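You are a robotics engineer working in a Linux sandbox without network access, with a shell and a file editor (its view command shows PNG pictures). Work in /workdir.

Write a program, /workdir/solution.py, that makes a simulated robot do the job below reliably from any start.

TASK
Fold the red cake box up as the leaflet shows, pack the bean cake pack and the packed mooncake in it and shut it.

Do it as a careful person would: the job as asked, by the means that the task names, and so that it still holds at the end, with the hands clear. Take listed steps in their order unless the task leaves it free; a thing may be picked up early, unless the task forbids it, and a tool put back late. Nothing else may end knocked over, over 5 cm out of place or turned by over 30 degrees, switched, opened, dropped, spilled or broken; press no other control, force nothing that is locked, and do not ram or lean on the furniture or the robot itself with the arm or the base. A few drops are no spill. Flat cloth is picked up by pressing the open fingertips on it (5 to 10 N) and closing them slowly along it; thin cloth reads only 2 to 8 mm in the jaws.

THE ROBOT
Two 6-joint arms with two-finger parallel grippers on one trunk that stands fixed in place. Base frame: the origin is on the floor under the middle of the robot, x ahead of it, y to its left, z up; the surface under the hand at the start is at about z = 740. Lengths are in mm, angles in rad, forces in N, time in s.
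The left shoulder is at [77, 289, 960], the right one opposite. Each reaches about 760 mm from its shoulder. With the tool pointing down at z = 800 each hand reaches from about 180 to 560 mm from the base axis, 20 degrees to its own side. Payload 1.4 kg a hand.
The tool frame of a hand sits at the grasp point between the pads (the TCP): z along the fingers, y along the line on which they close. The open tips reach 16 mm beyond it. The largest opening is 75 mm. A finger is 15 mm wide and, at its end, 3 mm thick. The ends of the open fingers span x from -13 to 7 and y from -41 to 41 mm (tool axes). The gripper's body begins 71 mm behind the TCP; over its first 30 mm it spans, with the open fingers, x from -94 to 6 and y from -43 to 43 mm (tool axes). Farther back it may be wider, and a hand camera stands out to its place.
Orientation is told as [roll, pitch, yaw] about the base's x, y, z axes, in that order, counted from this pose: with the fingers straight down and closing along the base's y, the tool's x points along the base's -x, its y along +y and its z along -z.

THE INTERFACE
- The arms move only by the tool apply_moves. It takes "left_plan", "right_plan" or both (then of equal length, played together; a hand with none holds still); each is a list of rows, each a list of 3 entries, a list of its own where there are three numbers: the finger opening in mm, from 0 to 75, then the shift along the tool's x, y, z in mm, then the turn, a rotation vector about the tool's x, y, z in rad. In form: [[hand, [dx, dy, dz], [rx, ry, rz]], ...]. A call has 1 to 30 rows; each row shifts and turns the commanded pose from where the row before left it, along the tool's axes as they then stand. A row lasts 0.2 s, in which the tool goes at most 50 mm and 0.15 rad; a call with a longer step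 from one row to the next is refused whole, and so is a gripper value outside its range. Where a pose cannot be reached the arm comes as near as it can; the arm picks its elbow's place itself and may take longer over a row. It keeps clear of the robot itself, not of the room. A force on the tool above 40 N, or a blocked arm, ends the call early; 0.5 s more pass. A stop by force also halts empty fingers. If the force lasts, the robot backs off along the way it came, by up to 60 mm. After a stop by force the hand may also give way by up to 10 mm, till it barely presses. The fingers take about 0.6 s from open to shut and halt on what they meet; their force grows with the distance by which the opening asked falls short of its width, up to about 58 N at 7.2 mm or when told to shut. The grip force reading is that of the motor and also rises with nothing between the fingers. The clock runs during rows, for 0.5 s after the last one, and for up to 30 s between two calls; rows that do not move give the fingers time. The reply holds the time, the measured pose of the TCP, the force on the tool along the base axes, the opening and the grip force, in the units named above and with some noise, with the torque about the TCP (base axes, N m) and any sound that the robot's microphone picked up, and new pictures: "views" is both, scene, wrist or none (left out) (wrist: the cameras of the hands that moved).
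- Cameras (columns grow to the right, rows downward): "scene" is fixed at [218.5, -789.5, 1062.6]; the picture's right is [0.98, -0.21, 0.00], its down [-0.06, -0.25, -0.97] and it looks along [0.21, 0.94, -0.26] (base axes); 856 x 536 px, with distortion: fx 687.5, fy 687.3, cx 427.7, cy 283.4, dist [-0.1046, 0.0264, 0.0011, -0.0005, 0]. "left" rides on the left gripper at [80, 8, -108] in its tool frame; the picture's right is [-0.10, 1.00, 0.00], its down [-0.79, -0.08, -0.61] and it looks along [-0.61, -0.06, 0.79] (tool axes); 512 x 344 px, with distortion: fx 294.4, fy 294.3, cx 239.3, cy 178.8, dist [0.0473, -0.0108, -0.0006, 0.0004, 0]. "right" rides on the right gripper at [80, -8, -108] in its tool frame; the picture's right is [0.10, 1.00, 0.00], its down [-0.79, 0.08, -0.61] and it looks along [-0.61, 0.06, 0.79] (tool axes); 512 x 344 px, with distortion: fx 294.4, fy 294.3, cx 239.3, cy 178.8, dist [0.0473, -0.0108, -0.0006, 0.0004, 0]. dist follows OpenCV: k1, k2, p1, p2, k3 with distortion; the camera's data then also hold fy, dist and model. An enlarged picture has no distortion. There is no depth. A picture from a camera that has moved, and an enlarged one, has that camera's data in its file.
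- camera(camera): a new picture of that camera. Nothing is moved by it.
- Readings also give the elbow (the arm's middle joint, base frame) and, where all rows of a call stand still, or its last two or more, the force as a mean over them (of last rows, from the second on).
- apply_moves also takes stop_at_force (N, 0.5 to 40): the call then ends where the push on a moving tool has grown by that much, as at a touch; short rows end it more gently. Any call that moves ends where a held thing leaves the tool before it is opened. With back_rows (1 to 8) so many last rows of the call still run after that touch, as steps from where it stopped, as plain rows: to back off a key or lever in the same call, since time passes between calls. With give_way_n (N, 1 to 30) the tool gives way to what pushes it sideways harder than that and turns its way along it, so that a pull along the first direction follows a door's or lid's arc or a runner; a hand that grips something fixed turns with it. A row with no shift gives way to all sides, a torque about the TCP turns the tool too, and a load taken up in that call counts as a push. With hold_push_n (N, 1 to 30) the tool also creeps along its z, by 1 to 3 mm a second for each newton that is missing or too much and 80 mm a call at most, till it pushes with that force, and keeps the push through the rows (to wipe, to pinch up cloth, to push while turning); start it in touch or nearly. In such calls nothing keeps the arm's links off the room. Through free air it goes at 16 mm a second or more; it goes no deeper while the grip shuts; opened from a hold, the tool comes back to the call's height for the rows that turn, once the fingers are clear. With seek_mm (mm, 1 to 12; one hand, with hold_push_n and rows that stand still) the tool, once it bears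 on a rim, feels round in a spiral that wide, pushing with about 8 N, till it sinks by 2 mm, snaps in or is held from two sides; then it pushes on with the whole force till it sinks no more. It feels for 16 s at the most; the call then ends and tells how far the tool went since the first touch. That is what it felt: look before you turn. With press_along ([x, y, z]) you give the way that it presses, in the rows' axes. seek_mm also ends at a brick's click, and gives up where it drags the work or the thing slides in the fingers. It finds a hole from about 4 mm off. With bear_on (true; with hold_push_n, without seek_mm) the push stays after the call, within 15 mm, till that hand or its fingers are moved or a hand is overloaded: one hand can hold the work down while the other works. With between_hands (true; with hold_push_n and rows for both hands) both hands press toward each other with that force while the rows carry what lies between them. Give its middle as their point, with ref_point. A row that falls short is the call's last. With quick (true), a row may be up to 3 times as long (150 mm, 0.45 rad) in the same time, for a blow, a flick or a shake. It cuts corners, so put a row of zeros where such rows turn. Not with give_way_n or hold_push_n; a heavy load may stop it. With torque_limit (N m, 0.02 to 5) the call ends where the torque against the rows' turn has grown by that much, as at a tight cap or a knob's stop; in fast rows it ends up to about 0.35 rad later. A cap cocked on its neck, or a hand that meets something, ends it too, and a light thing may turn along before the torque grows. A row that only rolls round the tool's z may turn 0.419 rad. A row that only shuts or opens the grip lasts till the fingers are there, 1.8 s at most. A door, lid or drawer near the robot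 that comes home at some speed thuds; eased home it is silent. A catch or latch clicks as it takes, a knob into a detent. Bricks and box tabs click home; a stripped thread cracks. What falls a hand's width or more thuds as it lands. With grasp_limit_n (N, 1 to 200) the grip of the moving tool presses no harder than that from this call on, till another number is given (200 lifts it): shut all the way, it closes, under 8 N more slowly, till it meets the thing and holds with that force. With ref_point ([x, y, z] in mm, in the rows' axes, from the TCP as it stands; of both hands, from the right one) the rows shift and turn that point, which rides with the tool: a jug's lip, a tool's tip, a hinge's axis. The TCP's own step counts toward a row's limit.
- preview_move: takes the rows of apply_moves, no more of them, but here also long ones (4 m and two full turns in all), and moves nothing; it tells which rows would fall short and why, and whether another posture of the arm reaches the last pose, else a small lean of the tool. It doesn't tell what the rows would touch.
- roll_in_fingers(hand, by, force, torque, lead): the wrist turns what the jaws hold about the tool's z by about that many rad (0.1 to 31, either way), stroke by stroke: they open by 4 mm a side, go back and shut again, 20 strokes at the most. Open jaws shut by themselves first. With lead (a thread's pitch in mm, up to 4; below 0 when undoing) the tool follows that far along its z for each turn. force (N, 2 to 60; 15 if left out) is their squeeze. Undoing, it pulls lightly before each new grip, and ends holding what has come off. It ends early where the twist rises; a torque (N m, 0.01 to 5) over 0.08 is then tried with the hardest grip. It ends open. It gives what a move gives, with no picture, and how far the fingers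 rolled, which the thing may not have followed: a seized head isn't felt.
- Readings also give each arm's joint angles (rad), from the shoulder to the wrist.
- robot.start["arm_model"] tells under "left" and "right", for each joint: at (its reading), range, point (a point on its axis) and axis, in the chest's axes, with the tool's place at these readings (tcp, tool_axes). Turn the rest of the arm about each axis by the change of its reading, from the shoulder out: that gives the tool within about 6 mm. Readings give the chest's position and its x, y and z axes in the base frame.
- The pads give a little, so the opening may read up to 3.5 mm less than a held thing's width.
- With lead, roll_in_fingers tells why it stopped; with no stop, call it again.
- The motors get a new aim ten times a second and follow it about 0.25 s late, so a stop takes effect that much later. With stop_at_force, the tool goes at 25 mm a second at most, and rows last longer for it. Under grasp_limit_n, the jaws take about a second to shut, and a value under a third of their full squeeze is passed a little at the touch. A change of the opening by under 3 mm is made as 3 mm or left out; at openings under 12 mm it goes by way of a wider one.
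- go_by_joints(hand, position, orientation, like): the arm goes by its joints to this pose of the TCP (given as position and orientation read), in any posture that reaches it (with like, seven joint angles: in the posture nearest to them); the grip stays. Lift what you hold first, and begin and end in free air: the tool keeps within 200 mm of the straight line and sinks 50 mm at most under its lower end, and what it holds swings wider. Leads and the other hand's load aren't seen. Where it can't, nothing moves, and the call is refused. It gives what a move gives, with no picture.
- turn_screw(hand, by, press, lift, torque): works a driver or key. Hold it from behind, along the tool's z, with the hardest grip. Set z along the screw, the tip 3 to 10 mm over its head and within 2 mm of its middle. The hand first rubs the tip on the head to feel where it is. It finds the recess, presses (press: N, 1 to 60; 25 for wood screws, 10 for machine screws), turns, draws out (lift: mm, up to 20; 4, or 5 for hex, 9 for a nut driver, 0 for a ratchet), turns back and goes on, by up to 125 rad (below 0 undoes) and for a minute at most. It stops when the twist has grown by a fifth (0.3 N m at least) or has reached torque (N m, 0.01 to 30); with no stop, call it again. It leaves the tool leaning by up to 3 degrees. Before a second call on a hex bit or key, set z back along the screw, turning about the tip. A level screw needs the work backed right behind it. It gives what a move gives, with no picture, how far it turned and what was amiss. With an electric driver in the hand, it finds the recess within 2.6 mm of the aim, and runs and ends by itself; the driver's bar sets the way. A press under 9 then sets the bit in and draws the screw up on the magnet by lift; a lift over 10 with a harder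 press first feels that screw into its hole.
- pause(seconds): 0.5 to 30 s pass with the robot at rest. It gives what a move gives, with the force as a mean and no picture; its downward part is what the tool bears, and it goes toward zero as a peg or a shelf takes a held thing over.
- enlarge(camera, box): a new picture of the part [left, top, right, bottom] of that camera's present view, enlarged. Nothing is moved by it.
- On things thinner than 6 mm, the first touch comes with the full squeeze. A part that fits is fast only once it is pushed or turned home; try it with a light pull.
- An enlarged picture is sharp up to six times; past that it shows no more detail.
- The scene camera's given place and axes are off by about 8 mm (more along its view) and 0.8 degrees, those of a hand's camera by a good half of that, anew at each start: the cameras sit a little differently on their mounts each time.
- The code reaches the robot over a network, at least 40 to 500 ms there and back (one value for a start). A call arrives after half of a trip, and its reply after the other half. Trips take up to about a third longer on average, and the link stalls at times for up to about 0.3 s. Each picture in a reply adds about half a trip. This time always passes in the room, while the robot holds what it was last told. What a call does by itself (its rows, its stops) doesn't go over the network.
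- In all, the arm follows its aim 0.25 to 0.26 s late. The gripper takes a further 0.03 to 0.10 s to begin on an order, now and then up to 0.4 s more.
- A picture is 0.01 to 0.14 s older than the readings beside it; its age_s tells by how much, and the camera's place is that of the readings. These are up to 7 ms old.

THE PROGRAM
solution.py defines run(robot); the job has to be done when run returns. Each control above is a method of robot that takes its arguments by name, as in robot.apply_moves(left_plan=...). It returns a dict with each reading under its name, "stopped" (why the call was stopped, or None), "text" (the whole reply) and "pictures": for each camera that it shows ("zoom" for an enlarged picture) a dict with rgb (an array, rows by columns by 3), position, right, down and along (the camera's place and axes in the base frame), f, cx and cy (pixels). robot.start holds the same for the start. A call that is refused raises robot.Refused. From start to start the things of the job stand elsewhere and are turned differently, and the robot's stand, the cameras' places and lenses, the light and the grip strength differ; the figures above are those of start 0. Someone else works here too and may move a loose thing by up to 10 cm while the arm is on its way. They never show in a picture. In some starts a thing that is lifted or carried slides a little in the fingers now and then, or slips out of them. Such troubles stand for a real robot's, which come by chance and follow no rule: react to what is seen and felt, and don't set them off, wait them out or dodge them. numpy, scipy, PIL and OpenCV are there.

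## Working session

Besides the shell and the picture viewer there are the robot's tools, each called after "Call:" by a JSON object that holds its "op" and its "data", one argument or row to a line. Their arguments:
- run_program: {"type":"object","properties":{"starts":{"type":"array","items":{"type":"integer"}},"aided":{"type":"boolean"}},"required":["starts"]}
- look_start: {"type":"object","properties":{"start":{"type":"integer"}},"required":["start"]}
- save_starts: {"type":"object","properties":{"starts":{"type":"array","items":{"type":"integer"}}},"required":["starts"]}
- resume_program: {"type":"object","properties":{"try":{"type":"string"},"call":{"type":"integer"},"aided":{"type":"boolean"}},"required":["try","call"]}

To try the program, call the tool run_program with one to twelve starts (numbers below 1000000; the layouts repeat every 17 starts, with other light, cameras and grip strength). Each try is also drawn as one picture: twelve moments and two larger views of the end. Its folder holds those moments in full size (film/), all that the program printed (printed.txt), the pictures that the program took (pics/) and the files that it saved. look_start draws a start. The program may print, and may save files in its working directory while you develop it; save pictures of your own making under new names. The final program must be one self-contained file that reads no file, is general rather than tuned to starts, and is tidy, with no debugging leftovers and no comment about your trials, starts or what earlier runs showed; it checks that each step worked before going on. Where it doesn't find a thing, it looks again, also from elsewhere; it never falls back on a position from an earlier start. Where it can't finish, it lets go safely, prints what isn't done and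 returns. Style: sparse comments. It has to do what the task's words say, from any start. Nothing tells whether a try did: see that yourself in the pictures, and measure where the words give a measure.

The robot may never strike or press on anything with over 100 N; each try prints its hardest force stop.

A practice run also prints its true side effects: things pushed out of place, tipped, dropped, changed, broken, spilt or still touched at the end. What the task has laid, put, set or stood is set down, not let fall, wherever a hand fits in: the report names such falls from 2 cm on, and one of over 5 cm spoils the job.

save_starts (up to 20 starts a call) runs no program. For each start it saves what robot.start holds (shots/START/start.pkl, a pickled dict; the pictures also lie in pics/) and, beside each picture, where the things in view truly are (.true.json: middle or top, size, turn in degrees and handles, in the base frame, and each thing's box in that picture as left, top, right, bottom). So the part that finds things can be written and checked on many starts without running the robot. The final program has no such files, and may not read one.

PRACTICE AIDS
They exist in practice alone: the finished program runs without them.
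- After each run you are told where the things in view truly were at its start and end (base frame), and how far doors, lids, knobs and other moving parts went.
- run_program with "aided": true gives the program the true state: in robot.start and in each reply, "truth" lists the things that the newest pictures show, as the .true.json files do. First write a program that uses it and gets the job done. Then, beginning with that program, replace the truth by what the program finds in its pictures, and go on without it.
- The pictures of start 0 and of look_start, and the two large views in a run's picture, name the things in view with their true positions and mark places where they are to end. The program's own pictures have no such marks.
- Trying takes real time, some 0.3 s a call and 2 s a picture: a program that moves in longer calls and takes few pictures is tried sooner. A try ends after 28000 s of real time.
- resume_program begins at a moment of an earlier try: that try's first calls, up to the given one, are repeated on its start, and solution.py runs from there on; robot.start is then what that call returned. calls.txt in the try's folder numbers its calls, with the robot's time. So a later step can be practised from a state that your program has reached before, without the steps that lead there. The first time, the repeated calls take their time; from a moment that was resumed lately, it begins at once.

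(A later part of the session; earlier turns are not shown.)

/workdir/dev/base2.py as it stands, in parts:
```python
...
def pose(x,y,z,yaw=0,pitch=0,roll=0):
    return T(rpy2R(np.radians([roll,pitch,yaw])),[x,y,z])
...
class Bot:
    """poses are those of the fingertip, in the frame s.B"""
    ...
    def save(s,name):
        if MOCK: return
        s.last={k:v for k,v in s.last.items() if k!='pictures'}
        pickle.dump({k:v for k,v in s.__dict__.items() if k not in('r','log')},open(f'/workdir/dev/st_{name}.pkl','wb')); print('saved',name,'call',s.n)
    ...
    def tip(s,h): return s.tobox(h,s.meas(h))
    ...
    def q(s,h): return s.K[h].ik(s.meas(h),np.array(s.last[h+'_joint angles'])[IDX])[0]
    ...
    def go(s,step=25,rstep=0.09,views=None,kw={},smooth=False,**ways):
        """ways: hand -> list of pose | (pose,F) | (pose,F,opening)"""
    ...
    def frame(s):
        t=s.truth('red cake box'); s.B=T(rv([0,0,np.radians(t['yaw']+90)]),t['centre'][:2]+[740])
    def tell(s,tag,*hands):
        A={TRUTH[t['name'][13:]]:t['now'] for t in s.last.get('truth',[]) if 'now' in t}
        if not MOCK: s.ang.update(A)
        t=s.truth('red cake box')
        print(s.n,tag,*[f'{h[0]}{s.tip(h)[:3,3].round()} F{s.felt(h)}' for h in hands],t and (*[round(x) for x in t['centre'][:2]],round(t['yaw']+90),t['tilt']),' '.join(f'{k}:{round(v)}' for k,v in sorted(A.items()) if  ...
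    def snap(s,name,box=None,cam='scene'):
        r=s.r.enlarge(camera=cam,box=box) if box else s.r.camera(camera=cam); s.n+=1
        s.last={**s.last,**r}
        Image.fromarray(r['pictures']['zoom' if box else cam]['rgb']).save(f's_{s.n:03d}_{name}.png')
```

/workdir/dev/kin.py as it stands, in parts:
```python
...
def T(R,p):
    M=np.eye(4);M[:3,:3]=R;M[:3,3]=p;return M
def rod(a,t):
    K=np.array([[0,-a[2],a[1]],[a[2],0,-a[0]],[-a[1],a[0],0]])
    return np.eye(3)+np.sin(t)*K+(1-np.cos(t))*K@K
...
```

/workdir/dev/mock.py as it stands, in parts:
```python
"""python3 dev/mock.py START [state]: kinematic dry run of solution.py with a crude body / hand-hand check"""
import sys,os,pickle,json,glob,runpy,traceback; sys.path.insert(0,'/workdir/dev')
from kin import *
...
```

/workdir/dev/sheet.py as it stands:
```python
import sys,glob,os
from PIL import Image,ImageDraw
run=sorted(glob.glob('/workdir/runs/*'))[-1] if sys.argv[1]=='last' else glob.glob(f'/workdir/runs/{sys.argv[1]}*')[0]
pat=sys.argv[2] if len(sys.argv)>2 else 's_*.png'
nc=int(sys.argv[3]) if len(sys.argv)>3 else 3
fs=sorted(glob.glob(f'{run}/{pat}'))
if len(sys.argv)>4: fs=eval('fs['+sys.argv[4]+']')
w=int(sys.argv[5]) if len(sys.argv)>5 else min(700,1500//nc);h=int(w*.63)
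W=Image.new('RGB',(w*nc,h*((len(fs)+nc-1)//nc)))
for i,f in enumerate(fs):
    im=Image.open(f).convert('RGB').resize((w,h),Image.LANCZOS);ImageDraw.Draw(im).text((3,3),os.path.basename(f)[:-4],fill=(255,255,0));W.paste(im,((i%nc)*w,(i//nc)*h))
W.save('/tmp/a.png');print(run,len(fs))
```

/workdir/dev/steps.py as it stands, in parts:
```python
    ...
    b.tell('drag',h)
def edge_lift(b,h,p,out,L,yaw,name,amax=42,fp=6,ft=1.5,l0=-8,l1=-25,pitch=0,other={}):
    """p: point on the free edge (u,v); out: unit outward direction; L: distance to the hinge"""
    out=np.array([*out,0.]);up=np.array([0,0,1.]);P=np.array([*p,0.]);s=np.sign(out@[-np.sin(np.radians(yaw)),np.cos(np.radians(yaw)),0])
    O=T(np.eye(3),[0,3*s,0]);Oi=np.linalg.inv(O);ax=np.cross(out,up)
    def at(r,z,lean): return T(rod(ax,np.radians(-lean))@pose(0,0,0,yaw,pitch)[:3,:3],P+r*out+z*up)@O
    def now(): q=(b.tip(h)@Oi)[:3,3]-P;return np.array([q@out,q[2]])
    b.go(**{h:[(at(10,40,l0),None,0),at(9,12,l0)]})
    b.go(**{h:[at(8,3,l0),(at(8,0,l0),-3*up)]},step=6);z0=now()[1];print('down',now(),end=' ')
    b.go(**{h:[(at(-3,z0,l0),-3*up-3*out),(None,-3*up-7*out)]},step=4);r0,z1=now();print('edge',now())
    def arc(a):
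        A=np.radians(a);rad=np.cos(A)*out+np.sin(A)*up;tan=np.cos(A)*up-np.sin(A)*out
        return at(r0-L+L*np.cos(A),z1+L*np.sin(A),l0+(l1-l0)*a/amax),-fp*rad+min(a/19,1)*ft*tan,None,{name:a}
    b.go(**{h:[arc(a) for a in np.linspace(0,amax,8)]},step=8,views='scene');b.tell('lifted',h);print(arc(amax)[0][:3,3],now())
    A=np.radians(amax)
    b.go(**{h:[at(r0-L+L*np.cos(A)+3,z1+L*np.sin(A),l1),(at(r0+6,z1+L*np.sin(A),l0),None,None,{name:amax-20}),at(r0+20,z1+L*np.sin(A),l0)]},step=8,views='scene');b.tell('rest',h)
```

Call:
{"op": "run_program", "data": {
  "starts": [11],
  "aided": true
}}

```text
start 11: the program ran to its end; ended at 42 s after 17 calls; force stops 0; side effects: gift is still touched; picture: runs/027_start11/film.png
truly, at the start (base frame, mm): red cake box middle [298.0, -2.0, 741.0], turned -90.0 degrees; bean cake pack middle [460.0, -225.0, 750.0], turned -129.0 degrees; red cake box inside top [302.0, -2.0, 743.0], turned -90.0 degrees; packed mooncake middle [354.0, -341.0, 751.0], turned 140.0 degrees; red cake box left inner wall middle [296.0, 195.0, 741.0], turned to 0.0 degrees (shut 90.0, open 0.0); red cake box right inner wall middle [299.0, -198.0, 741.0], turned to 0.0 degrees (shut 90.0, open 0.0); red cake box right wall top middle [299.0, -161.0, 741.0], turned to 0.0 degrees (shut 90.0, open 0.0); red cake box left wall top middle [296.0, 158.0, 741.0], turned to 0.0 degrees (shut 90.0, open 0.0); red cake box right outer wall middle [298.0, -124.0, 741.0], turned to 0.0 degrees (shut 90.0, open 0.0); red cake box right back ear middle [393.0, -113.0, 741.0], turned to 0.0 degrees (shut 90.0, open 0.0); red cake box left outer wall middle [297.0, 121.0, 741.0], turned to 0.0 degrees (shut 90.0, open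 0.0); red cake box right front ear middle [204.0, -115.0, 741.0], turned to -0.0 degrees (shut 90.0, open 0.0); red cake box left back ear middle [391.0, 112.0, 741.0], turned to 0.0 degrees (shut 90.0, open 0.0); red cake box left front ear middle [202.0, 110.0, 741.0], turned to -0.0 degrees (shut 90.0, open 0.0); red cake box right lid wing middle [488.0, -103.0, 741.0], turned to 0.0 degrees (shut 90.0, open 0.0); red cake box left lid wing middle [487.0, 102.0, 741.0], turned to 0.0 degrees (shut 90.0, open 0.0)
truly, at the end (base frame, mm): red cake box middle [301.0, -5.0, 741.0], turned -93.0 degrees; bean cake pack middle [460.0, -225.0, 750.0], turned -129.0 degrees; red cake box inside top [305.0, -5.0, 743.0], turned -93.0 degrees; red cake box left lid wing middle [469.0, 86.0, 822.0], turned to 26.4 degrees (shut 90.0, open 0.0); red cake box right outer wall middle [294.0, -127.0, 742.0], turned to 0.0 degrees (shut 90.0, open 0.0); red cake box front wall middle [206.0, 1.0, 742.0], turned to 0.0 degrees (shut 90.0, open 0.0); red cake box right front ear middle [201.0, -112.0, 742.0], turned to 0.0 degrees (shut 90.0, open 0.0); red cake box back wall middle [391.0, -10.0, 760.0], turned to 33.3 degrees (shut 90.0, open 0.0); red cake box left back ear middle [396.0, 103.0, 759.0], turned to 0.0 degrees (shut 90.0, open 0.0); red cake box right wall top middle [292.0, -164.0, 742.0], turned to -0.0 degrees (shut 90.0, open 0.0); red cake box right back ear middle [384.0, -122.0, 759.0], turned to 0.0 degrees (shut 90.0, open 0.0); red cake box right inner wall middle [290.0, -201.0, 742.0], turned to -0.0 degrees (shut 90.0, open 0.0); red cake box left outer wall middle [308.0, 117.0, 741.0], turned to -0.0 degrees (shut 90.0, open 0.0); red cake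 box left front ear middle [214.0, 113.0, 742.0], turned to 0.0 degrees (shut 90.0, open 0.0); red cake box left inner wall middle [312.0, 192.0, 742.0], turned to 0.0 degrees (shut 90.0, open 0.0); red cake box left wall top middle [310.0, 155.0, 741.0], turned to 0.0 degrees (shut 90.0, open 0.0)
truly, parts that move: red cake box left inner wall turns from 90 (shut) to 0 (open) degrees: 0 at the start, 0 to 0 on the way, 0 at the end; red cake box right inner wall turns from 90 (shut) to 0 (open) degrees: 0 at the start, 0 to 0 on the way, -0 at the end; red cake box right wall top turns from 90 (shut) to 0 (open) degrees: 0 at the start, 0 to 0 on the way, -0 at the end; red cake box left wall top turns from 90 (shut) to 0 (open) degrees: 0 at the start, 0 to 0 on the way, 0 at the end; red cake box right outer wall turns from 90 (shut) to 0 (open) degrees: 0 at the start, 0 to 0 on the way, 0 at the end; red cake box right back ear turns from 90 (shut) to 0 (open) degrees: 0 at the start, 0 to 0 on the way, 0 at the end; red cake box left outer wall turns from 90 (shut) to 0 (open) degrees: 0 at the start, 0 to 0 on the way, -0 at the end; red cake box right front ear turns from 90 (shut) to 0 (open) degrees: -0 at the start, -0 to -0 on the way, 0 at the end
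down [8.8 0.5] edge [-4.4  1.2]
6 lifted l[201.  79.  31.] F[-1.  -0.5 -0.7] (298, -2, 0, 0) lwing:9
[198.  117.   39.9] [-57.3  30.1]
7 rest l[198. 153.  35.] F[ 0.3 -0.3 -1. ] (298, -2, 0, 0) lwing:9
10 ready l[200. 136.   7.] F[ 0.1 -1.9 -1.4] (297, -2, 0, 0) lwing:9
11 under l[203.  65.   9.] F[-0.2 -5.1 -1.5] (301, -4, -3, 0) lwing:52
13 30 l[181.  65.  55.] F[-1.7 -3.   1.2] (301, -5, -3, 0) back:22 lid:6 lwing:51
14 55 l[144.  66.  99.] F[-2.2 -3.7  0.5] (301, -5, -3, 0) back:51 lid:6 lwing:44
15 80 l[ 89.  67. 121.] F[-2.7 -3.4  0.7] (301, -5, -3, 0) back:81 lid:6 lwing:27
17 rest l[172. 159.  77.] F[-0.5  0.8  1.1] (301, -5, -3, 0) back:33 lwing:26
saved a1 call 17
```

```bash
cd /workdir; python3 - <<'E'
s=open('dev/steps.py').read()
s=s.replace("    b.go(**{h:[arc(a) for a in np.linspace(0,amax,8)]},step=8,views='scene');b.tell('lifted',h);print(arc(amax)[0][:3,3],now())\n",
"""    if watch:
        for a in watch:
            b.go(**{h:[arc(max(a-3,0)),arc(a)]},step=8);b.snap(f'a{a}',[196,128,284,186],h);b.tell(a,h)
    else: b.go(**{h:[arc(a) for a in np.linspace(0,amax,8)]},step=8,views='scene');b.tell('lifted',h);print(arc(amax)[0][:3,3],now())
""").replace("other={}","watch=None")
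open('dev/steps.py','w').write(s)
E
cp solution.py dev/exp_lid.py
cat > solution.py <<'E'
import sys; sys.path.insert(0,'/workdir/dev')
from steps import *
def run(robot):
    b=Bot(robot); b.frame()
    H1=lambda z:pose(195,-45,z,0,-10,45)
    b.go(left=(pose(198,143,70,0,0,8),None,0),right=(H1(40),None,0))
    b.go(right=[H1(4),(None,[0,0,-16])],step=10)
    edge_lift(b,'left',(198,133),(0,1),56,0,'lwing',pitch=-12,watch=[0,8,14,20,25,30,34,38,42])
    b.go(right=[H1(10),H1(50)])
E
python3 dev/mock.py 11
```

```text
calls 16 time 24
```

Call:
{"op": "run_program", "data": {
  "starts": [11],
  "aided": true
}}

```text
start 11: the program ran to its end; ended at 33 s after 25 calls; force stops 0; side effects: none; picture: runs/028_start11/film.png
truly, at the start (base frame, mm): red cake box middle [298.0, -2.0, 741.0], turned -90.0 degrees; bean cake pack middle [460.0, -225.0, 750.0], turned -129.0 degrees; red cake box inside top [302.0, -2.0, 743.0], turned -90.0 degrees; packed mooncake middle [354.0, -341.0, 751.0], turned 140.0 degrees; red cake box left inner wall middle [296.0, 195.0, 741.0], turned to 0.0 degrees (shut 90.0, open 0.0); red cake box right inner wall middle [299.0, -198.0, 741.0], turned to 0.0 degrees (shut 90.0, open 0.0); red cake box right wall top middle [299.0, -161.0, 741.0], turned to 0.0 degrees (shut 90.0, open 0.0); red cake box left wall top middle [296.0, 158.0, 741.0], turned to 0.0 degrees (shut 90.0, open 0.0); red cake box right outer wall middle [298.0, -124.0, 741.0], turned to 0.0 degrees (shut 90.0, open 0.0); red cake box right back ear middle [393.0, -113.0, 741.0], turned to 0.0 degrees (shut 90.0, open 0.0); red cake box left outer wall middle [297.0, 121.0, 741.0], turned to 0.0 degrees (shut 90.0, open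 0.0); red cake box right front ear middle [204.0, -115.0, 741.0], turned to -0.0 degrees (shut 90.0, open 0.0); red cake box left back ear middle [391.0, 112.0, 741.0], turned to 0.0 degrees (shut 90.0, open 0.0); red cake box left front ear middle [202.0, 110.0, 741.0], turned to -0.0 degrees (shut 90.0, open 0.0); red cake box right lid wing middle [488.0, -103.0, 741.0], turned to 0.0 degrees (shut 90.0, open 0.0); red cake box left lid wing middle [487.0, 102.0, 741.0], turned to 0.0 degrees (shut 90.0, open 0.0)
truly, at the end (base frame, mm): red cake box middle [298.0, -2.0, 742.0], turned -90.0 degrees; bean cake pack middle [460.0, -225.0, 750.0], turned -129.0 degrees; red cake box inside top [302.0, -2.0, 743.0], turned -90.0 degrees; packed mooncake middle [354.0, -341.0, 751.0], turned 140.0 degrees; red cake box left lid wing middle [487.0, 102.0, 745.0], turned to 8.9 degrees (shut 90.0, open 0.0); red cake box right lid wing middle [488.0, -103.0, 742.0], turned to 0.0 degrees (shut 90.0, open 0.0); red cake box lid middle [487.0, 0.0, 741.0], turned to 0.0 degrees (shut 90.0, open 0.0); red cake box left back ear middle [391.0, 112.0, 742.0], turned to 0.0 degrees (shut 90.0, open 0.0); red cake box right back ear middle [393.0, -113.0, 742.0], turned to 0.0 degrees (shut 90.0, open 0.0); red cake box back wall middle [393.0, -1.0, 742.0], turned to -0.0 degrees (shut 90.0, open 0.0); red cake box tuck flap middle [577.0, 0.0, 742.0], turned to 0.0 degrees (shut 90.0, open 0.0); red cake box left wall top middle [296.0, 158.0, 742.0], turned to -0.0 degrees (shut 90.0, open 0.0); red cake box left outer wall middle [297.0, 121.0, 742.0], turned to -0.0 degrees (shut 90.0, open 0.0); red cake box left inner wall middle [296.0, 195.0, 742.0], turned to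 -0.0 degrees (shut 90.0, open 0.0); red cake box right outer wall middle [298.0, -124.0, 742.0], turned to 0.0 degrees (shut 90.0, open 0.0); red cake box right wall top middle [299.0, -161.0, 742.0], turned to -0.0 degrees (shut 90.0, open 0.0)
truly, parts that move: red cake box left inner wall turns from 90 (shut) to 0 (open) degrees: 0 at the start, 0 to 0 on the way, -0 at the end; red cake box right inner wall turns from 90 (shut) to 0 (open) degrees: 0 at the start, 0 to 0 on the way, -0 at the end; red cake box right wall top turns from 90 (shut) to 0 (open) degrees: 0 at the start, 0 to 0 on the way, -0 at the end; red cake box left wall top turns from 90 (shut) to 0 (open) degrees: 0 at the start, 0 to 0 on the way, -0 at the end; red cake box right outer wall turns from 90 (shut) to 0 (open) degrees: 0 at the start, 0 to 0 on the way, 0 at the end; red cake box right back ear turns from 90 (shut) to 0 (open) degrees: 0 at the start, 0 to 0 on the way, 0 at the end; red cake box left outer wall turns from 90 (shut) to 0 (open) degrees: 0 at the start, 0 to 0 on the way, -0 at the end; red cake box right front ear turns from 90 (shut) to 0 (open) degrees: -0 at the start, -0 to -0 on the way, -0 at the end
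down [8.9 0.2] edge [-4.1  0.7]
7 0 l[196. 132.   2.] F[-0.1 -6.4  0.8] (298, -2, 0, 0) 
9 8 l[196. 132.   8.] F[ 0.1 -6.3  0.8] (298, -2, 0, 0) lwing:6
11 14 l[196. 131.  13.] F[-0.4 -6.6  2.7] (298, -2, 0, 0) lwing:11
13 20 l[196. 130.  18.] F[-0.4 -6.8  2.6] (298, -2, 0, 0) lwing:17
15 25 l[196. 127.  24.] F[-0.2 -6.7  1.5] (298, -2, 0, 0) lwing:23
17 30 l[195. 125.  28.] F[-0.3 -6.8  1.3] (298, -2, 0, 0) lwing:28
19 34 l[194.  88.  27.] F[ 0.3 -1.2 -1.1] (298, -2, 0, 0) lwing:9
21 38 l[201.  82.  26.] F[-0.8 -0.4  3.2] (298, -2, 0, 0) lwing:9
23 42 l[199.  78.  27.] F[-0.3 -0.   2.1] (298, -2, 0, 0) lwing:9
24 rest l[198. 154.  35.] F[ 0.3 -0.4 -0.6] (298, -2, 0, 0) lwing:9
```

```bash
cd /workdir; python3 dev/sheet.py last 's_*.png' 3
```

```text
/workdir/runs/028_start11 9
```

View /tmp/a.png

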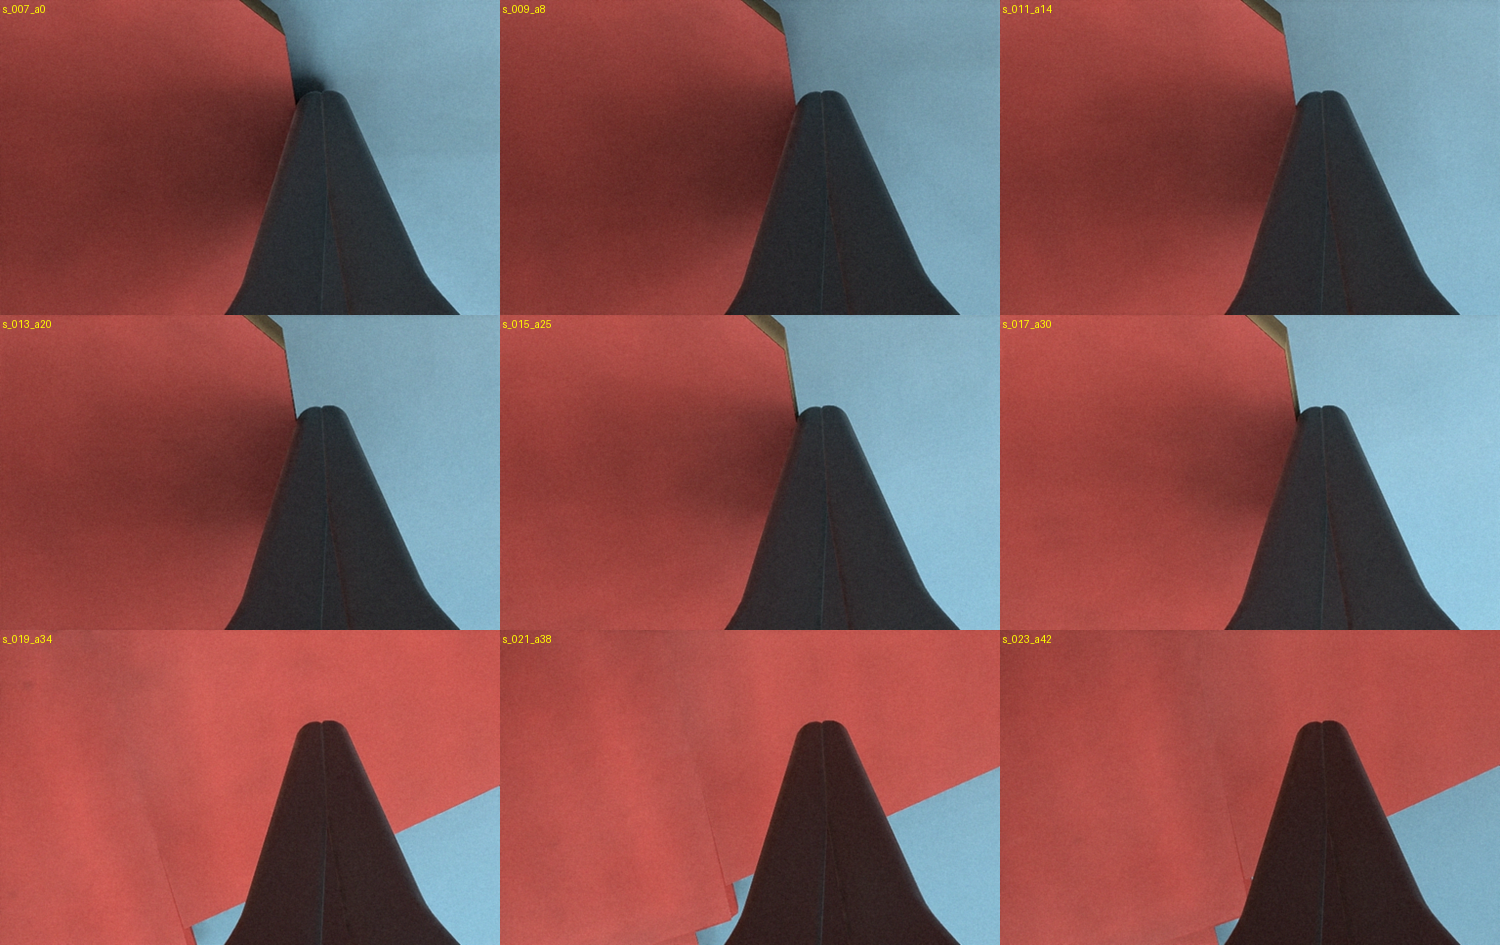

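```bash
cd /workdir; python3 - <<'E'
s=open('dev/steps.py').read()
i=s.index('def edge_lift')
s=s[:i]+'''def edge_lift(b,h,p,out,L,yaw,name,amax=42,fp=6,ft=1.5,l0=-8,l1=-25,pitch=0,op=0,watch=None,zoom=None):
    """p: point on the free edge (u,v); out: unit outward direction; L: distance to the hinge"""
    out=np.array([*out,0.]);up=np.array([0,0,1.]);P=np.array([*p,0.]);s=np.sign(out@[-np.sin(np.radians(yaw)),np.cos(np.radians(yaw)),0])
    O=T(np.eye(3),[0,(3 if op==0 else -op/2)*s,0]);Oi=np.linalg.inv(O);ax=np.cross(out,up)
    def at(r,z,lean): return T(rod(ax,np.radians(-lean))@pose(0,0,0,yaw,pitch)[:3,:3],P+r*out+z*up)@O
    def now(): q=(b.tip(h)@Oi)[:3,3]-P;return np.array([q@out,q[2]])
    def A(): return {TRUTH[t['name'][13:]]:round(t['now']) for t in b.last.get('truth',[]) if 'now' in t}.get(name)
    b.go(**{h:[(at(10,40,l0),None,op),at(9,12,l0)]},views='wrist')
    b.go(**{h:[at(8,3,l0),(at(8,0,l0),-3*up)]},step=6);z0=now()[1];print(name,op,fp,l0,l1,'down',now(),end=' ')
    b.go(**{h:[(at(-3,z0,l0),-3*up-3*out),(None,-3*up-7*out)]},step=4);r0,z1=now();print('edge',now(),end=' ')
    def arc(a):
        A=np.radians(a);rad=np.cos(A)*out+np.sin(A)*up;tan=np.cos(A)*up-np.sin(A)*out
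        return at(r0-L+L*np.cos(A),z1+L*np.sin(A),l0+(l1-l0)*a/amax),-fp*rad+min(a/19,1)*ft*tan,None,{name:a}
    b.go(**{h:arc(0)});a0=0
    for a in watch or [amax]:
        b.go(**{h:[arc(x) for x in np.linspace(a0,a,int((a-a0)/6)+2)[1:]]},step=8);a0=a
        if zoom: b.snap(f'{name}{a}',zoom,h)
        r,z=now();rr=np.hypot(r-r0+L,z-z1)-L;print(f'{a}:{A()}({rr:.0f})',end=' ')
        if rr<-12: break
    c,sn=np.cos(np.radians(a)),np.sin(np.radians(a));l=l0+(l1-l0)*a/amax
    b.go(**{h:[at(r0-L+(L+4)*c,z1+(L+4)*sn,l),at(r0-L+(L+20)*c,z1+(L+20)*sn,l),(at(r0+5,z1+L+25,l0),None,None,{name:0})]},step=10);print('rest',A())
'''
open('dev/steps.py','w').write(s)
E
cat > solution.py <<'E'
import sys; sys.path.insert(0,'/workdir/dev')
from steps import *
def run(robot):
    b=Bot(robot); b.frame()
    for h,g,s,V in(('left','right',1,[dict(op=75,l0=5,l1=5)]*3),('right','left',-1,[dict(fp=10,l0=-3,l1=-3),dict(l0=-3,l1=-3),dict(op=75,l0=5,l1=5,fp=10)])):
        for (u,v,L,n,uh,vh),k in zip([(198,133,56,'wing',195,-45),(90,140,55,'be',96,-45),(0,227.5,68,'in',0,0)],V):
            H1=lambda z:pose(uh,vh*s,z,0,-10*(u>150),45*s)
            b.go(**{h:pose(u,(v+(10 if not k.get('op') else -25))*s,90,0,-12*(u>150)),g:(H1(50),None,0)})
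            b.go(**{g:[H1(4),(None,[0,0,-20])]},step=10)
            edge_lift(b,h,(u,v*s),(0,s),L,0,h[0]+n,amax=70,pitch=-12*(u>150),watch=[15,25,32,40,50,60,70],**k)
            b.go(**{g:[H1(10),H1(50)]})
        b.go(**{h:pose(0,150*s,140),g:pose(0,-150*s,140)},views='scene');b.frame();b.tell('')
E
python3 dev/mock.py 11
```

```text
!! run:9 | right body -2, left body -3
!! run:10 edge_l:20 | right body -2, left body -3
!! run:10 edge_l:21 | right body -2, left body -3
!! run:10 edge_l:22 | right body -2, left body -3
!! run:10 edge_l:26 | right body -2, left body -3
!! run:10 edge_l:28 | right body -2, left body -3
!! run:10 edge_l:33 | right body -2, left body -3
!! run:11 | right body 1, left body 1
calls 92 time 141
```

```bash
cd /workdir; sed -i 's/(0,227.5,68,.in.,0,0)/(0,227.5,68,"in",25,0)/' solution.py; python3 dev/mock.py 11
```

```text
calls 92 time 141
```

Call:
{"op": "run_program", "data": {
  "starts": [11],
  "aided": true
}}

```text
start 11: the program crashed; ended at 54 s after 27 calls; force stops 1, the hardest at 40 N; side effects: none; picture: runs/029_start11/film.png
truly, at the start (base frame, mm): red cake box middle [298.0, -2.0, 741.0], turned -90.0 degrees; bean cake pack middle [460.0, -225.0, 750.0], turned -129.0 degrees; red cake box inside top [302.0, -2.0, 743.0], turned -90.0 degrees; packed mooncake middle [354.0, -341.0, 751.0], turned 140.0 degrees; red cake box left inner wall middle [296.0, 195.0, 741.0], turned to 0.0 degrees (shut 90.0, open 0.0); red cake box right inner wall middle [299.0, -198.0, 741.0], turned to 0.0 degrees (shut 90.0, open 0.0); red cake box right wall top middle [299.0, -161.0, 741.0], turned to 0.0 degrees (shut 90.0, open 0.0); red cake box left wall top middle [296.0, 158.0, 741.0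], turned to 0.0 degrees (shut 90.0, open 0.0); red cake box right outer wall middle [298.0, -124.0, 741.0], turned to 0.0 degrees (shut 90.0, open 0.0); red cake box right back ear middle [393.0, -113.0, 741.0], turned to 0.0 degrees (shut 90.0, open 0.0); red cake box left outer wall middle [297.0, 121.0, 741.0], turned to 0.0 degrees (shut 90.0, open 0.0); red cake box right front ear middle [204.0, -115.0, 741.0], turned to -0.0 degrees (shut 90.0, open 0.0); red cake box left back ear middle [391.0, 112.0, 741.0], turned to 0.0 degrees (shut 90.0, open 0.0); red cake box left front ear middle [202.0, 110.0, 741.0], turned to -0.0 degrees (shut 90.0, open 0.0); red cake box right lid wing middle [488.0, -103.0, 741.0], turned to 0.0 degrees (shut 90.0, open 0.0); red cake box left lid wing middle [487.0, 102.0, 741.0], turned to 0.0 degrees (shut 90.0, open 0.0)
truly, at the end (base frame, mm): red cake box middle [218.0, 13.0, 742.0], turned -82.0 degrees; red cake box inside top [222.0, 14.0, 743.0], turned -82.0 degrees; packed mooncake middle [354.0, -341.0, 751.0], turned 140.0 degrees; red cake box right lid wing middle [420.0, -61.0, 742.0], turned to 1.2 degrees (shut 90.0, open 0.0); red cake box lid middle [405.0, 40.0, 742.0], turned to 0.0 degrees (shut 90.0, open 0.0); red cake box back wall middle [312.0, 27.0, 742.0], turned to -0.0 degrees (shut 90.0, open 0.0); red cake box right back ear middle [327.0, -85.0, 742.0], turned to 1.2 degrees (shut 90.0, open 0.0); red cake box left back ear middle [295.0, 138.0, 742.0], turned to 0.9 degrees (shut 90.0, open 0.0); red cake box tuck flap middle [494.0, 53.0, 742.0], turned to 1.1 degrees (shut 90.0, open 0.0); red cake box left lid wing middle [391.0, 139.0, 753.0], turned to 25.9 degrees (shut 90.0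, open 0.0); red cake box left wall top middle [195.0, 171.0, 742.0], turned to 0.0 degrees (shut 90.0, open 0.0); red cake box left inner wall middle [189.0, 208.0, 742.0], turned to 0.1 degrees (shut 90.0, open 0.0); red cake box left outer wall middle [200.0, 134.0, 742.0], turned to -0.0 degrees (shut 90.0, open 0.0); red cake box right outer wall middle [235.0, -108.0, 742.0], turned to -0.0 degrees (shut 90.0, open 0.0); red cake box right wall top middle [241.0, -145.0, 742.0], turned to 0.2 degrees (shut 90.0, open 0.0); red cake box right inner wall middle [246.0, -181.0, 742.0], turned to 0.2 degrees (shut 90.0, open 0.0)
truly, parts that move: red cake box left inner wall turns from 90 (shut) to 0 (open) degrees: 0 at the start, 0 to 0.1 on the way, 0.1 at the end; red cake box right inner wall turns from 90 (shut) to 0 (open) degrees: 0 at the start, 0 to 0.2 on the way, 0.2 at the end; red cake box right wall top turns from 90 (shut) to 0 (open) degrees: 0 at the start, 0 to 0.2 on the way, 0.2 at the end; red cake box left wall top turns from 90 (shut) to 0 (open) degrees: 0 at the start, 0 to 0 on the way, 0 at the end; red cake box right outer wall turns from 90 (shut) to 0 (open) degrees: 0 at the start, -1 to 0 on the way, -0 at the end; red cake box right back ear turns from 90 (shut) to 0 (open) degrees: 0 at the start, 0 to 1.2 on the way, 1.2 at the end; red cake box left outer wall turns from 90 (shut) to 0 (open) degrees: 0 at the start, 0 to 0 on the way, -0 at the end; red cake box right front ear turns from 90 (shut) to 0 (open) degrees: -0 at the start, -0 to -0 on the way, -0 at the end
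lwing 75 6 5 5 down [8.2 1.1] edge [-4.1  1.6] 15:5(0) 25:11(1) 32:16(1) 40:29(1) 50:37(2) 60:46(2) 70:50(2) rest 22
lbe 75 6 5 5 down [ 7.6 -0.7] edge [-14.7   0.5] 15:0(-11) 25:0(-15) rest 0
Traceback (most recent call last):
  File "solution.py", line 9, in run
    b.go(**{g:[H1(4),(None,[0,0,-20])]},step=10)
    ~~~~^^^^^^^^^^^^^^^^^^^^^^^^^^^^^^^^^^^^^^^^
  File "/workdir/dev/base2.py", line 88, in go
    return s.run(paths,views,**kw)
           ~~~~~^^^^^^^^^^^^^^^^^^
  File "/workdir/dev/base2.py", line 63, in run
    if bad: raise Short(bad)
            ^^^^^^^^^^^^^^^^
base2.Short: ['stopped in row 10 (right hand): the force on the tool passed its limit at 40 N (the readings are from after the stop); the commanded pose is now the measured one']
```

View /workdir/runs/029_start11/film.png

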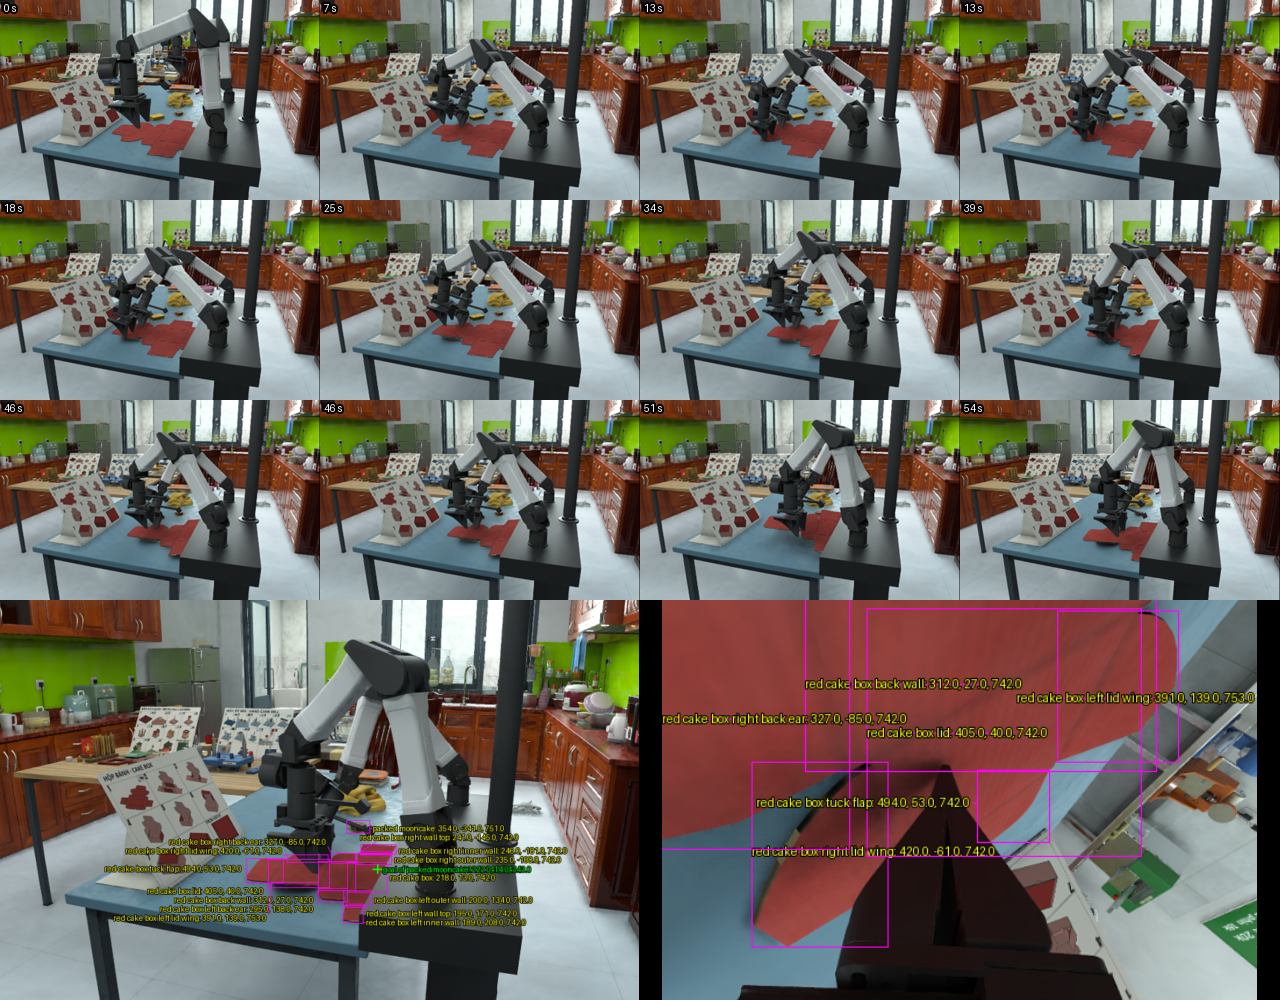

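```bash
cd /workdir; cut -c1-200 runs/029_start11/calls.txt | sed -n 14,30p
```

```text
14 25.3 s apply_moves
15 28.5 s apply_moves
16 30.3 s apply_moves
17 34.1 s apply_moves
18 35.7 s apply_moves
19 37.5 s apply_moves
20 39.2 s apply_moves
21 40.4 s apply_moves
22 41.8 s apply_moves
23 43.0 s apply_moves
24 45.9 s apply_moves
25 49.1 s apply_moves
26 51.1 s apply_moves
27 53.6 s apply_moves
```

```bash
cd /workdir; ls runs/029_start11/film runs/029_start11/pics | head -40; python3 - <<'E'
from PIL import Image
import glob
fs=sorted(glob.glob('runs/029_start11/film/*.png'))
im=[Image.open(f) for f in fs];print([i.size for i in im][:2])
W=Image.new('RGB',(1500,620))
for k,i in enumerate((5,6,7,9,10,11)):
    w,h=im[i].size
    W.paste(im[i].crop((w*.25,h*.42,w*.7,h*.87)).resize((500,310),Image.LANCZOS),(k%3*500,k//3*310))
W.save('/tmp/a.png')
E
```

```text
runs/029_start11/film:
00_0s.png
01_7s.png
02_13s.png
03_13s.png
04_18s.png
05_25s.png
06_34s.png
07_39s.png
08_46s.png
09_46s.png
10_51s.png
11_54s.png

runs/029_start11/pics:
000_left.json
000_left.png
000_right.json
000_right.png
000_scene.json
000_scene.png
004_left.json
004_left.png
023_left.json
023_left.png
[(640, 400), (640, 400)]
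```

View /tmp/a.png

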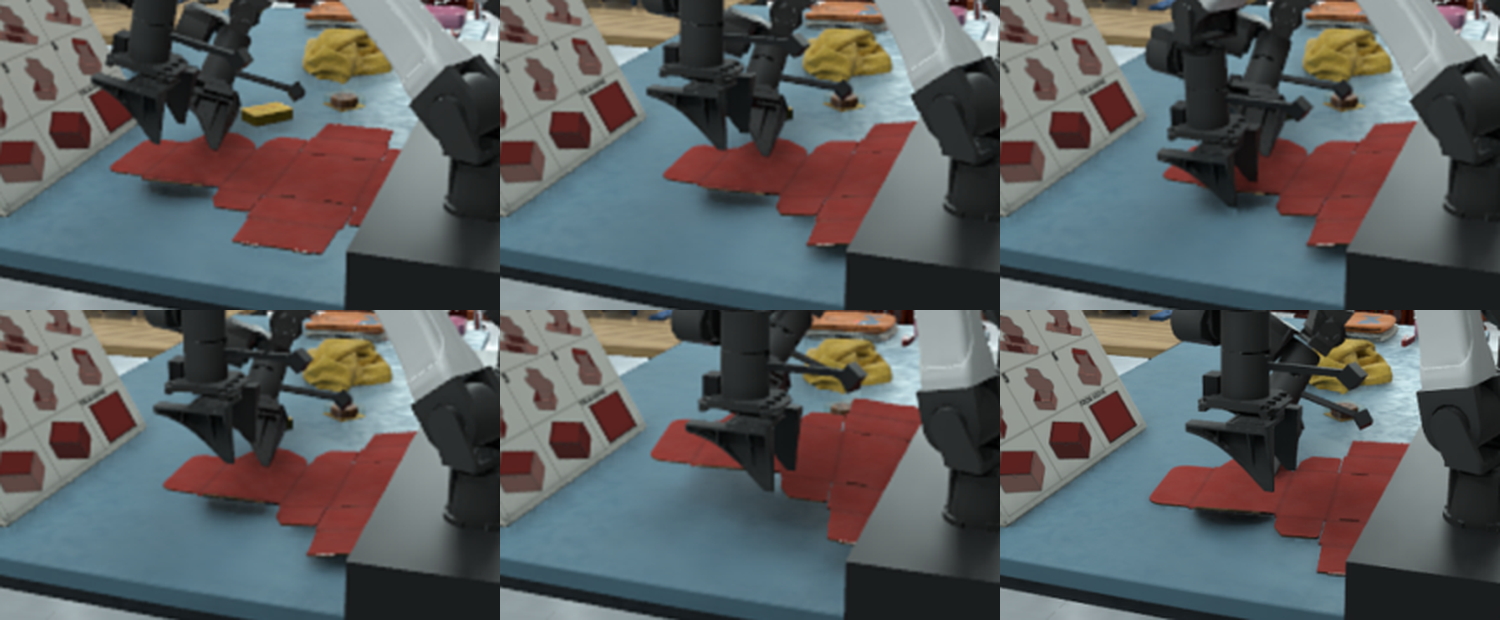

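```bash
cd /workdir
sed -i 's/\[0,0,-20\]/[0,0,-12]/' solution.py
```

```text
(no output)
```

Call:
{"op": "run_program", "data": {
  "starts": [11],
  "aided": true
}}

```text
start 11: the program ran to its end; ended at 158 s after 92 calls; force stops 0; side effects: none; picture: runs/030_start11/film.png
truly, at the start (base frame, mm): red cake box middle [298.0, -2.0, 741.0], turned -90.0 degrees; bean cake pack middle [460.0, -225.0, 750.0], turned -129.0 degrees; red cake box inside top [302.0, -2.0, 743.0], turned -90.0 degrees; packed mooncake middle [354.0, -341.0, 751.0], turned 140.0 degrees; red cake box left inner wall middle [296.0, 195.0, 741.0], turned to 0.0 degrees (shut 90.0, open 0.0); red cake box right inner wall middle [299.0, -198.0, 741.0], turned to 0.0 degrees (shut 90.0, open 0.0); red cake box right wall top middle [299.0, -161.0, 741.0], turned to 0.0 degrees (shut 90.0, open 0.0); red cake box left wall top middle [296.0, 158.0, 741.0], turned to 0.0 degrees (shut 90.0, open 0.0); red cake box right outer wall middle [298.0, -124.0, 741.0], turned to 0.0 degrees (shut 90.0, open 0.0); red cake box right back ear middle [393.0, -113.0, 741.0], turned to 0.0 degrees (shut 90.0, open 0.0); red cake box left outer wall middle [297.0, 121.0, 741.0], turned to 0.0 degrees (shut 90.0, open 0.0); red cake box right front ear middle [204.0, -115.0, 741.0], turned to -0.0 degrees (shut 90.0, open 0.0); red cake box left back ear middle [391.0, 112.0, 741.0], turned to 0.0 degrees (shut 90.0, open 0.0); red cake box left front ear middle [202.0, 110.0, 741.0], turned to -0.0 degrees (shut 90.0, open 0.0); red cake box right lid wing middle [488.0, -103.0, 741.0], turned to 0.0 degrees (shut 90.0, open 0.0); red cake box left lid wing middle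 [487.0, 102.0, 741.0], turned to 0.0 degrees (shut 90.0, open 0.0)
truly, at the end (base frame, mm): red cake box middle [298.0, -2.0, 741.0], turned -90.0 degrees; bean cake pack middle [460.0, -225.0, 750.0], turned -129.0 degrees; red cake box inside top [302.0, -2.0, 743.0], turned -90.0 degrees; packed mooncake middle [354.0, -341.0, 751.0], turned 140.0 degrees; red cake box left inner wall middle [297.0, 193.0, 754.0], turned to 11.4 degrees (shut 90.0, open 0.0); red cake box right inner wall middle [299.0, -195.0, 755.0], turned to 24.3 degrees (shut 90.0, open 0.0); red cake box left wall top middle [298.0, 158.0, 742.0], turned to 9.0 degrees (shut 90.0, open 0.0); red cake box right wall top middle [299.0, -162.0, 742.0], turned to -0.6 degrees (shut 90.0, open 0.0); red cake box left outer wall middle [298.0, 121.0, 741.0], turned to -0.0 degrees (shut 90.0, open 0.0); red cake box right outer wall middle [299.0, -124.0, 742.0], turned to 0.1 degrees (shut 90.0, open 0.0); red cake box right back ear middle [393.0, -109.0, 757.0], turned to 33.0 degrees (shut 90.0, open 0.0); red cake box left back ear middle [392.0, 108.0, 754.0], turned to 27.0 degrees (shut 90.0, open 0.0); red cake box right front ear middle [205.0, -115.0, 742.0], turned to 0.0 degrees (shut 90.0, open 0.0); red cake box left front ear middle [204.0, 110.0, 742.0], turned to 0.0 degrees (shut 90.0, open 0.0); red cake box front wall middle [203.0, -2.0, 742.0], turned to 0.0 degrees (shut 90.0, open 0.0); red cake box back wall middle [394.0, -1.0, 742.0], turned to 0.0 degrees (shut 90.0, open 0.0)
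truly, parts that move: red cake box left inner wall turns from 90 (shut) to 0 (open) degrees: 0 at the start, 0 to 33.6 on the way, 11.4 at the end; red cake box right inner wall turns from 90 (shut) to 0 (open) degrees: 0 at the start, 0 to 54.1 on the way, 24.3 at the end; red cake box right wall top turns from 90 (shut) to 0 (open) degrees: 0 at the start, -0.6 to 14.7 on the way, -0.6 at the end; red cake box left wall top turns from 90 (shut) to 0 (open) degrees: 0 at the start, 0 to 29.3 on the way, 9 at the end; red cake box right outer wall turns from 90 (shut) to 0 (open) degrees: 0 at the start, 0 to 0.1 on the way, 0.1 at the end; red cake box right back ear turns from 90 (shut) to 0 (open) degrees: 0 at the start, 0 to 67.9 on the way, 33 at the end; red cake box left outer wall turns from 90 (shut) to 0 (open) degrees: 0 at the start, 0 to 3.1 on the way, -0 at the end; red cake box right front ear turns from 90 (shut) to 0 (open) degrees: -0 at the start, -0 to -0 on the way, 0 at the end
lwing 75 6 5 5 down [7.9 0.7] edge [-4.   1.7] 15:5(0) 25:12(0) 32:17(1) 40:23(1) 50:38(2) 60:47(2) 70:50(1) rest 23
lbe 75 6 5 5 down [ 8.2 -0.7] edge [-5.6  0.1] 15:8(0) 25:19(0) 32:24(1) 40:31(1) 50:40(2) 60:49(2) 70:59(2) rest 27
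lin 75 6 5 5 down [ 7.6 -1.3] edge [-6.  -0.8] 15:4(1) 25:8(2) 32:11(3) 40:15(3) 50:20(2) 60:26(3) 70:34(3) rest 11
46  (297, -2, 0, 0) lbe:27 lin:11 ltop:9
rwing 0 10 -3 -3 down [7.4 0. ] edge [-3.1  0.6] 15:7(-4) 25:14(-4) 32:18(-4) 40:24(-3) 50:31(-2) 60:41(-1) 70:40(-1) rest 17
rbe 0 6 -3 -3 down [ 6.9 -0.4] edge [-2.6 -0.3] 15:12(-0) 25:20(0) 32:26(0) 40:37(1) 50:46(2) 60:55(2) 70:68(2) rest 33
rin 75 10 5 5 down [ 9.5 -0.1] edge [0.3 0.1] 15:7(-0) 25:12(0) 32:15(1) 40:22(1) 50:32(1) 60:41(1) 70:54(1) rest 24
92  (298, -2, 0, 0) lbe:27 lin:11 ltop:9 rbe:33 rin:24
```

```bash
cd /workdir
cat > solution.py <<'E'
import sys; sys.path.insert(0,'/workdir/dev')
from steps import *
def run(robot):
    b=Bot(robot,'a1'); b.ang={'back':33,'lwing':26}
    HOLD=lambda z,u=-10:pose(u,-30,z,90,-30)
    W=lambda u,v,z,r=-58:pose(u,v,z,0,0,r)
    b.go(left=W(150,230,120,-45),right=(None,[0,0,-8]))
    b.go(right=[(None,[4,0,-8]),(HOLD(5,65),[4,0,-8]),(None,[0,0,-8])],step=12);b.tell('drag','right')
    b.go(right=[None,HOLD(50,65)],views='scene');b.frame();b.tell('')
    if base2.MOCK: b.B[0,3]=372
    H2=lambda z:pose(0,-150,z,0,0,25)
    def arc(a,r=100,v=55):
        A=np.radians(a);return W(61.5+r*np.cos(A),v,r*np.sin(A),np.interp(a,[40,80,130,170],[-58,-45,-45,-30])),np.array([-np.sin(A),0,np.cos(A)])*2*(a>40),None,{'back':max(a+5,33)}
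    b.go(right=[H2(50),H2(6),(None,[0,0,-12])],left=[arc(22,v=170),arc(22,v=100),arc(22)])
    b.go(left=[arc(a) for a in range(30,111,10)],step=12,views='scene');b.tell(110,'left')
    last=110
    for a,r,back in((135,90,60),(155,80,75),(168,70,80),(176,62,85)):
        b.go(left=[arc(x,r) for x in np.linspace(last,a,7)],step=12,views='scene');b.tell(a,'left')
        if a>160: b.snap('over')
        b.go(left=[arc(x,r)[:1]+(None,None,{'back':x+5}) for x in np.linspace(a,back-8,7)],step=15,views='scene');b.tell('rest','left');last=back-8
    b.go(left=arc(last,r,170)[:1],views='scene');b.tell('rest','left');b.snap('rest')
    b.save('a2')
E
python3 dev/mock.py 11 a1
```

```text
!! run:14 | l fing-lwing -1, l body-lwing -1, l fing-lid -1, l j6-lwing 5
!! run:15 | l fing-lid -1, l fing-lwing -1, l body-lwing -1, l j6-lwing 5
!! run:20 | l fing-lid -1, l fing-lwing -1, l body-lwing -1, l stick-lwing 4, l cam-lwing 3
!! run:18 | l fing-lid -1, l fing-lwing -1, l body-lwing -1, l stick-lwing 5, l fing-back 1, l cam-lwing 4
!! run:21 | l fing-lwing 0, l body-lwing 1
calls 14 time 41
```

```bash
cd /workdir; python3 - <<'E'
s=open('solution.py').read()
s=s.replace("def arc(a,r=100,v=55):\n","def arc(a,r=80,v=None):\n        v=v or np.interp(a,[100,130],[90,55]);r=np.interp(a,[100,135],[115,r])\n")
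open('solution.py','w').write(s)
E
python3 dev/mock.py 11 a1
```

```text
FAIL ['base2.py:46'] Short('left ik 12.4 [ -2. 160.  19. 146.  57. -13.] at [162.3 173.7  47.4]')
calls 3 time 6
```

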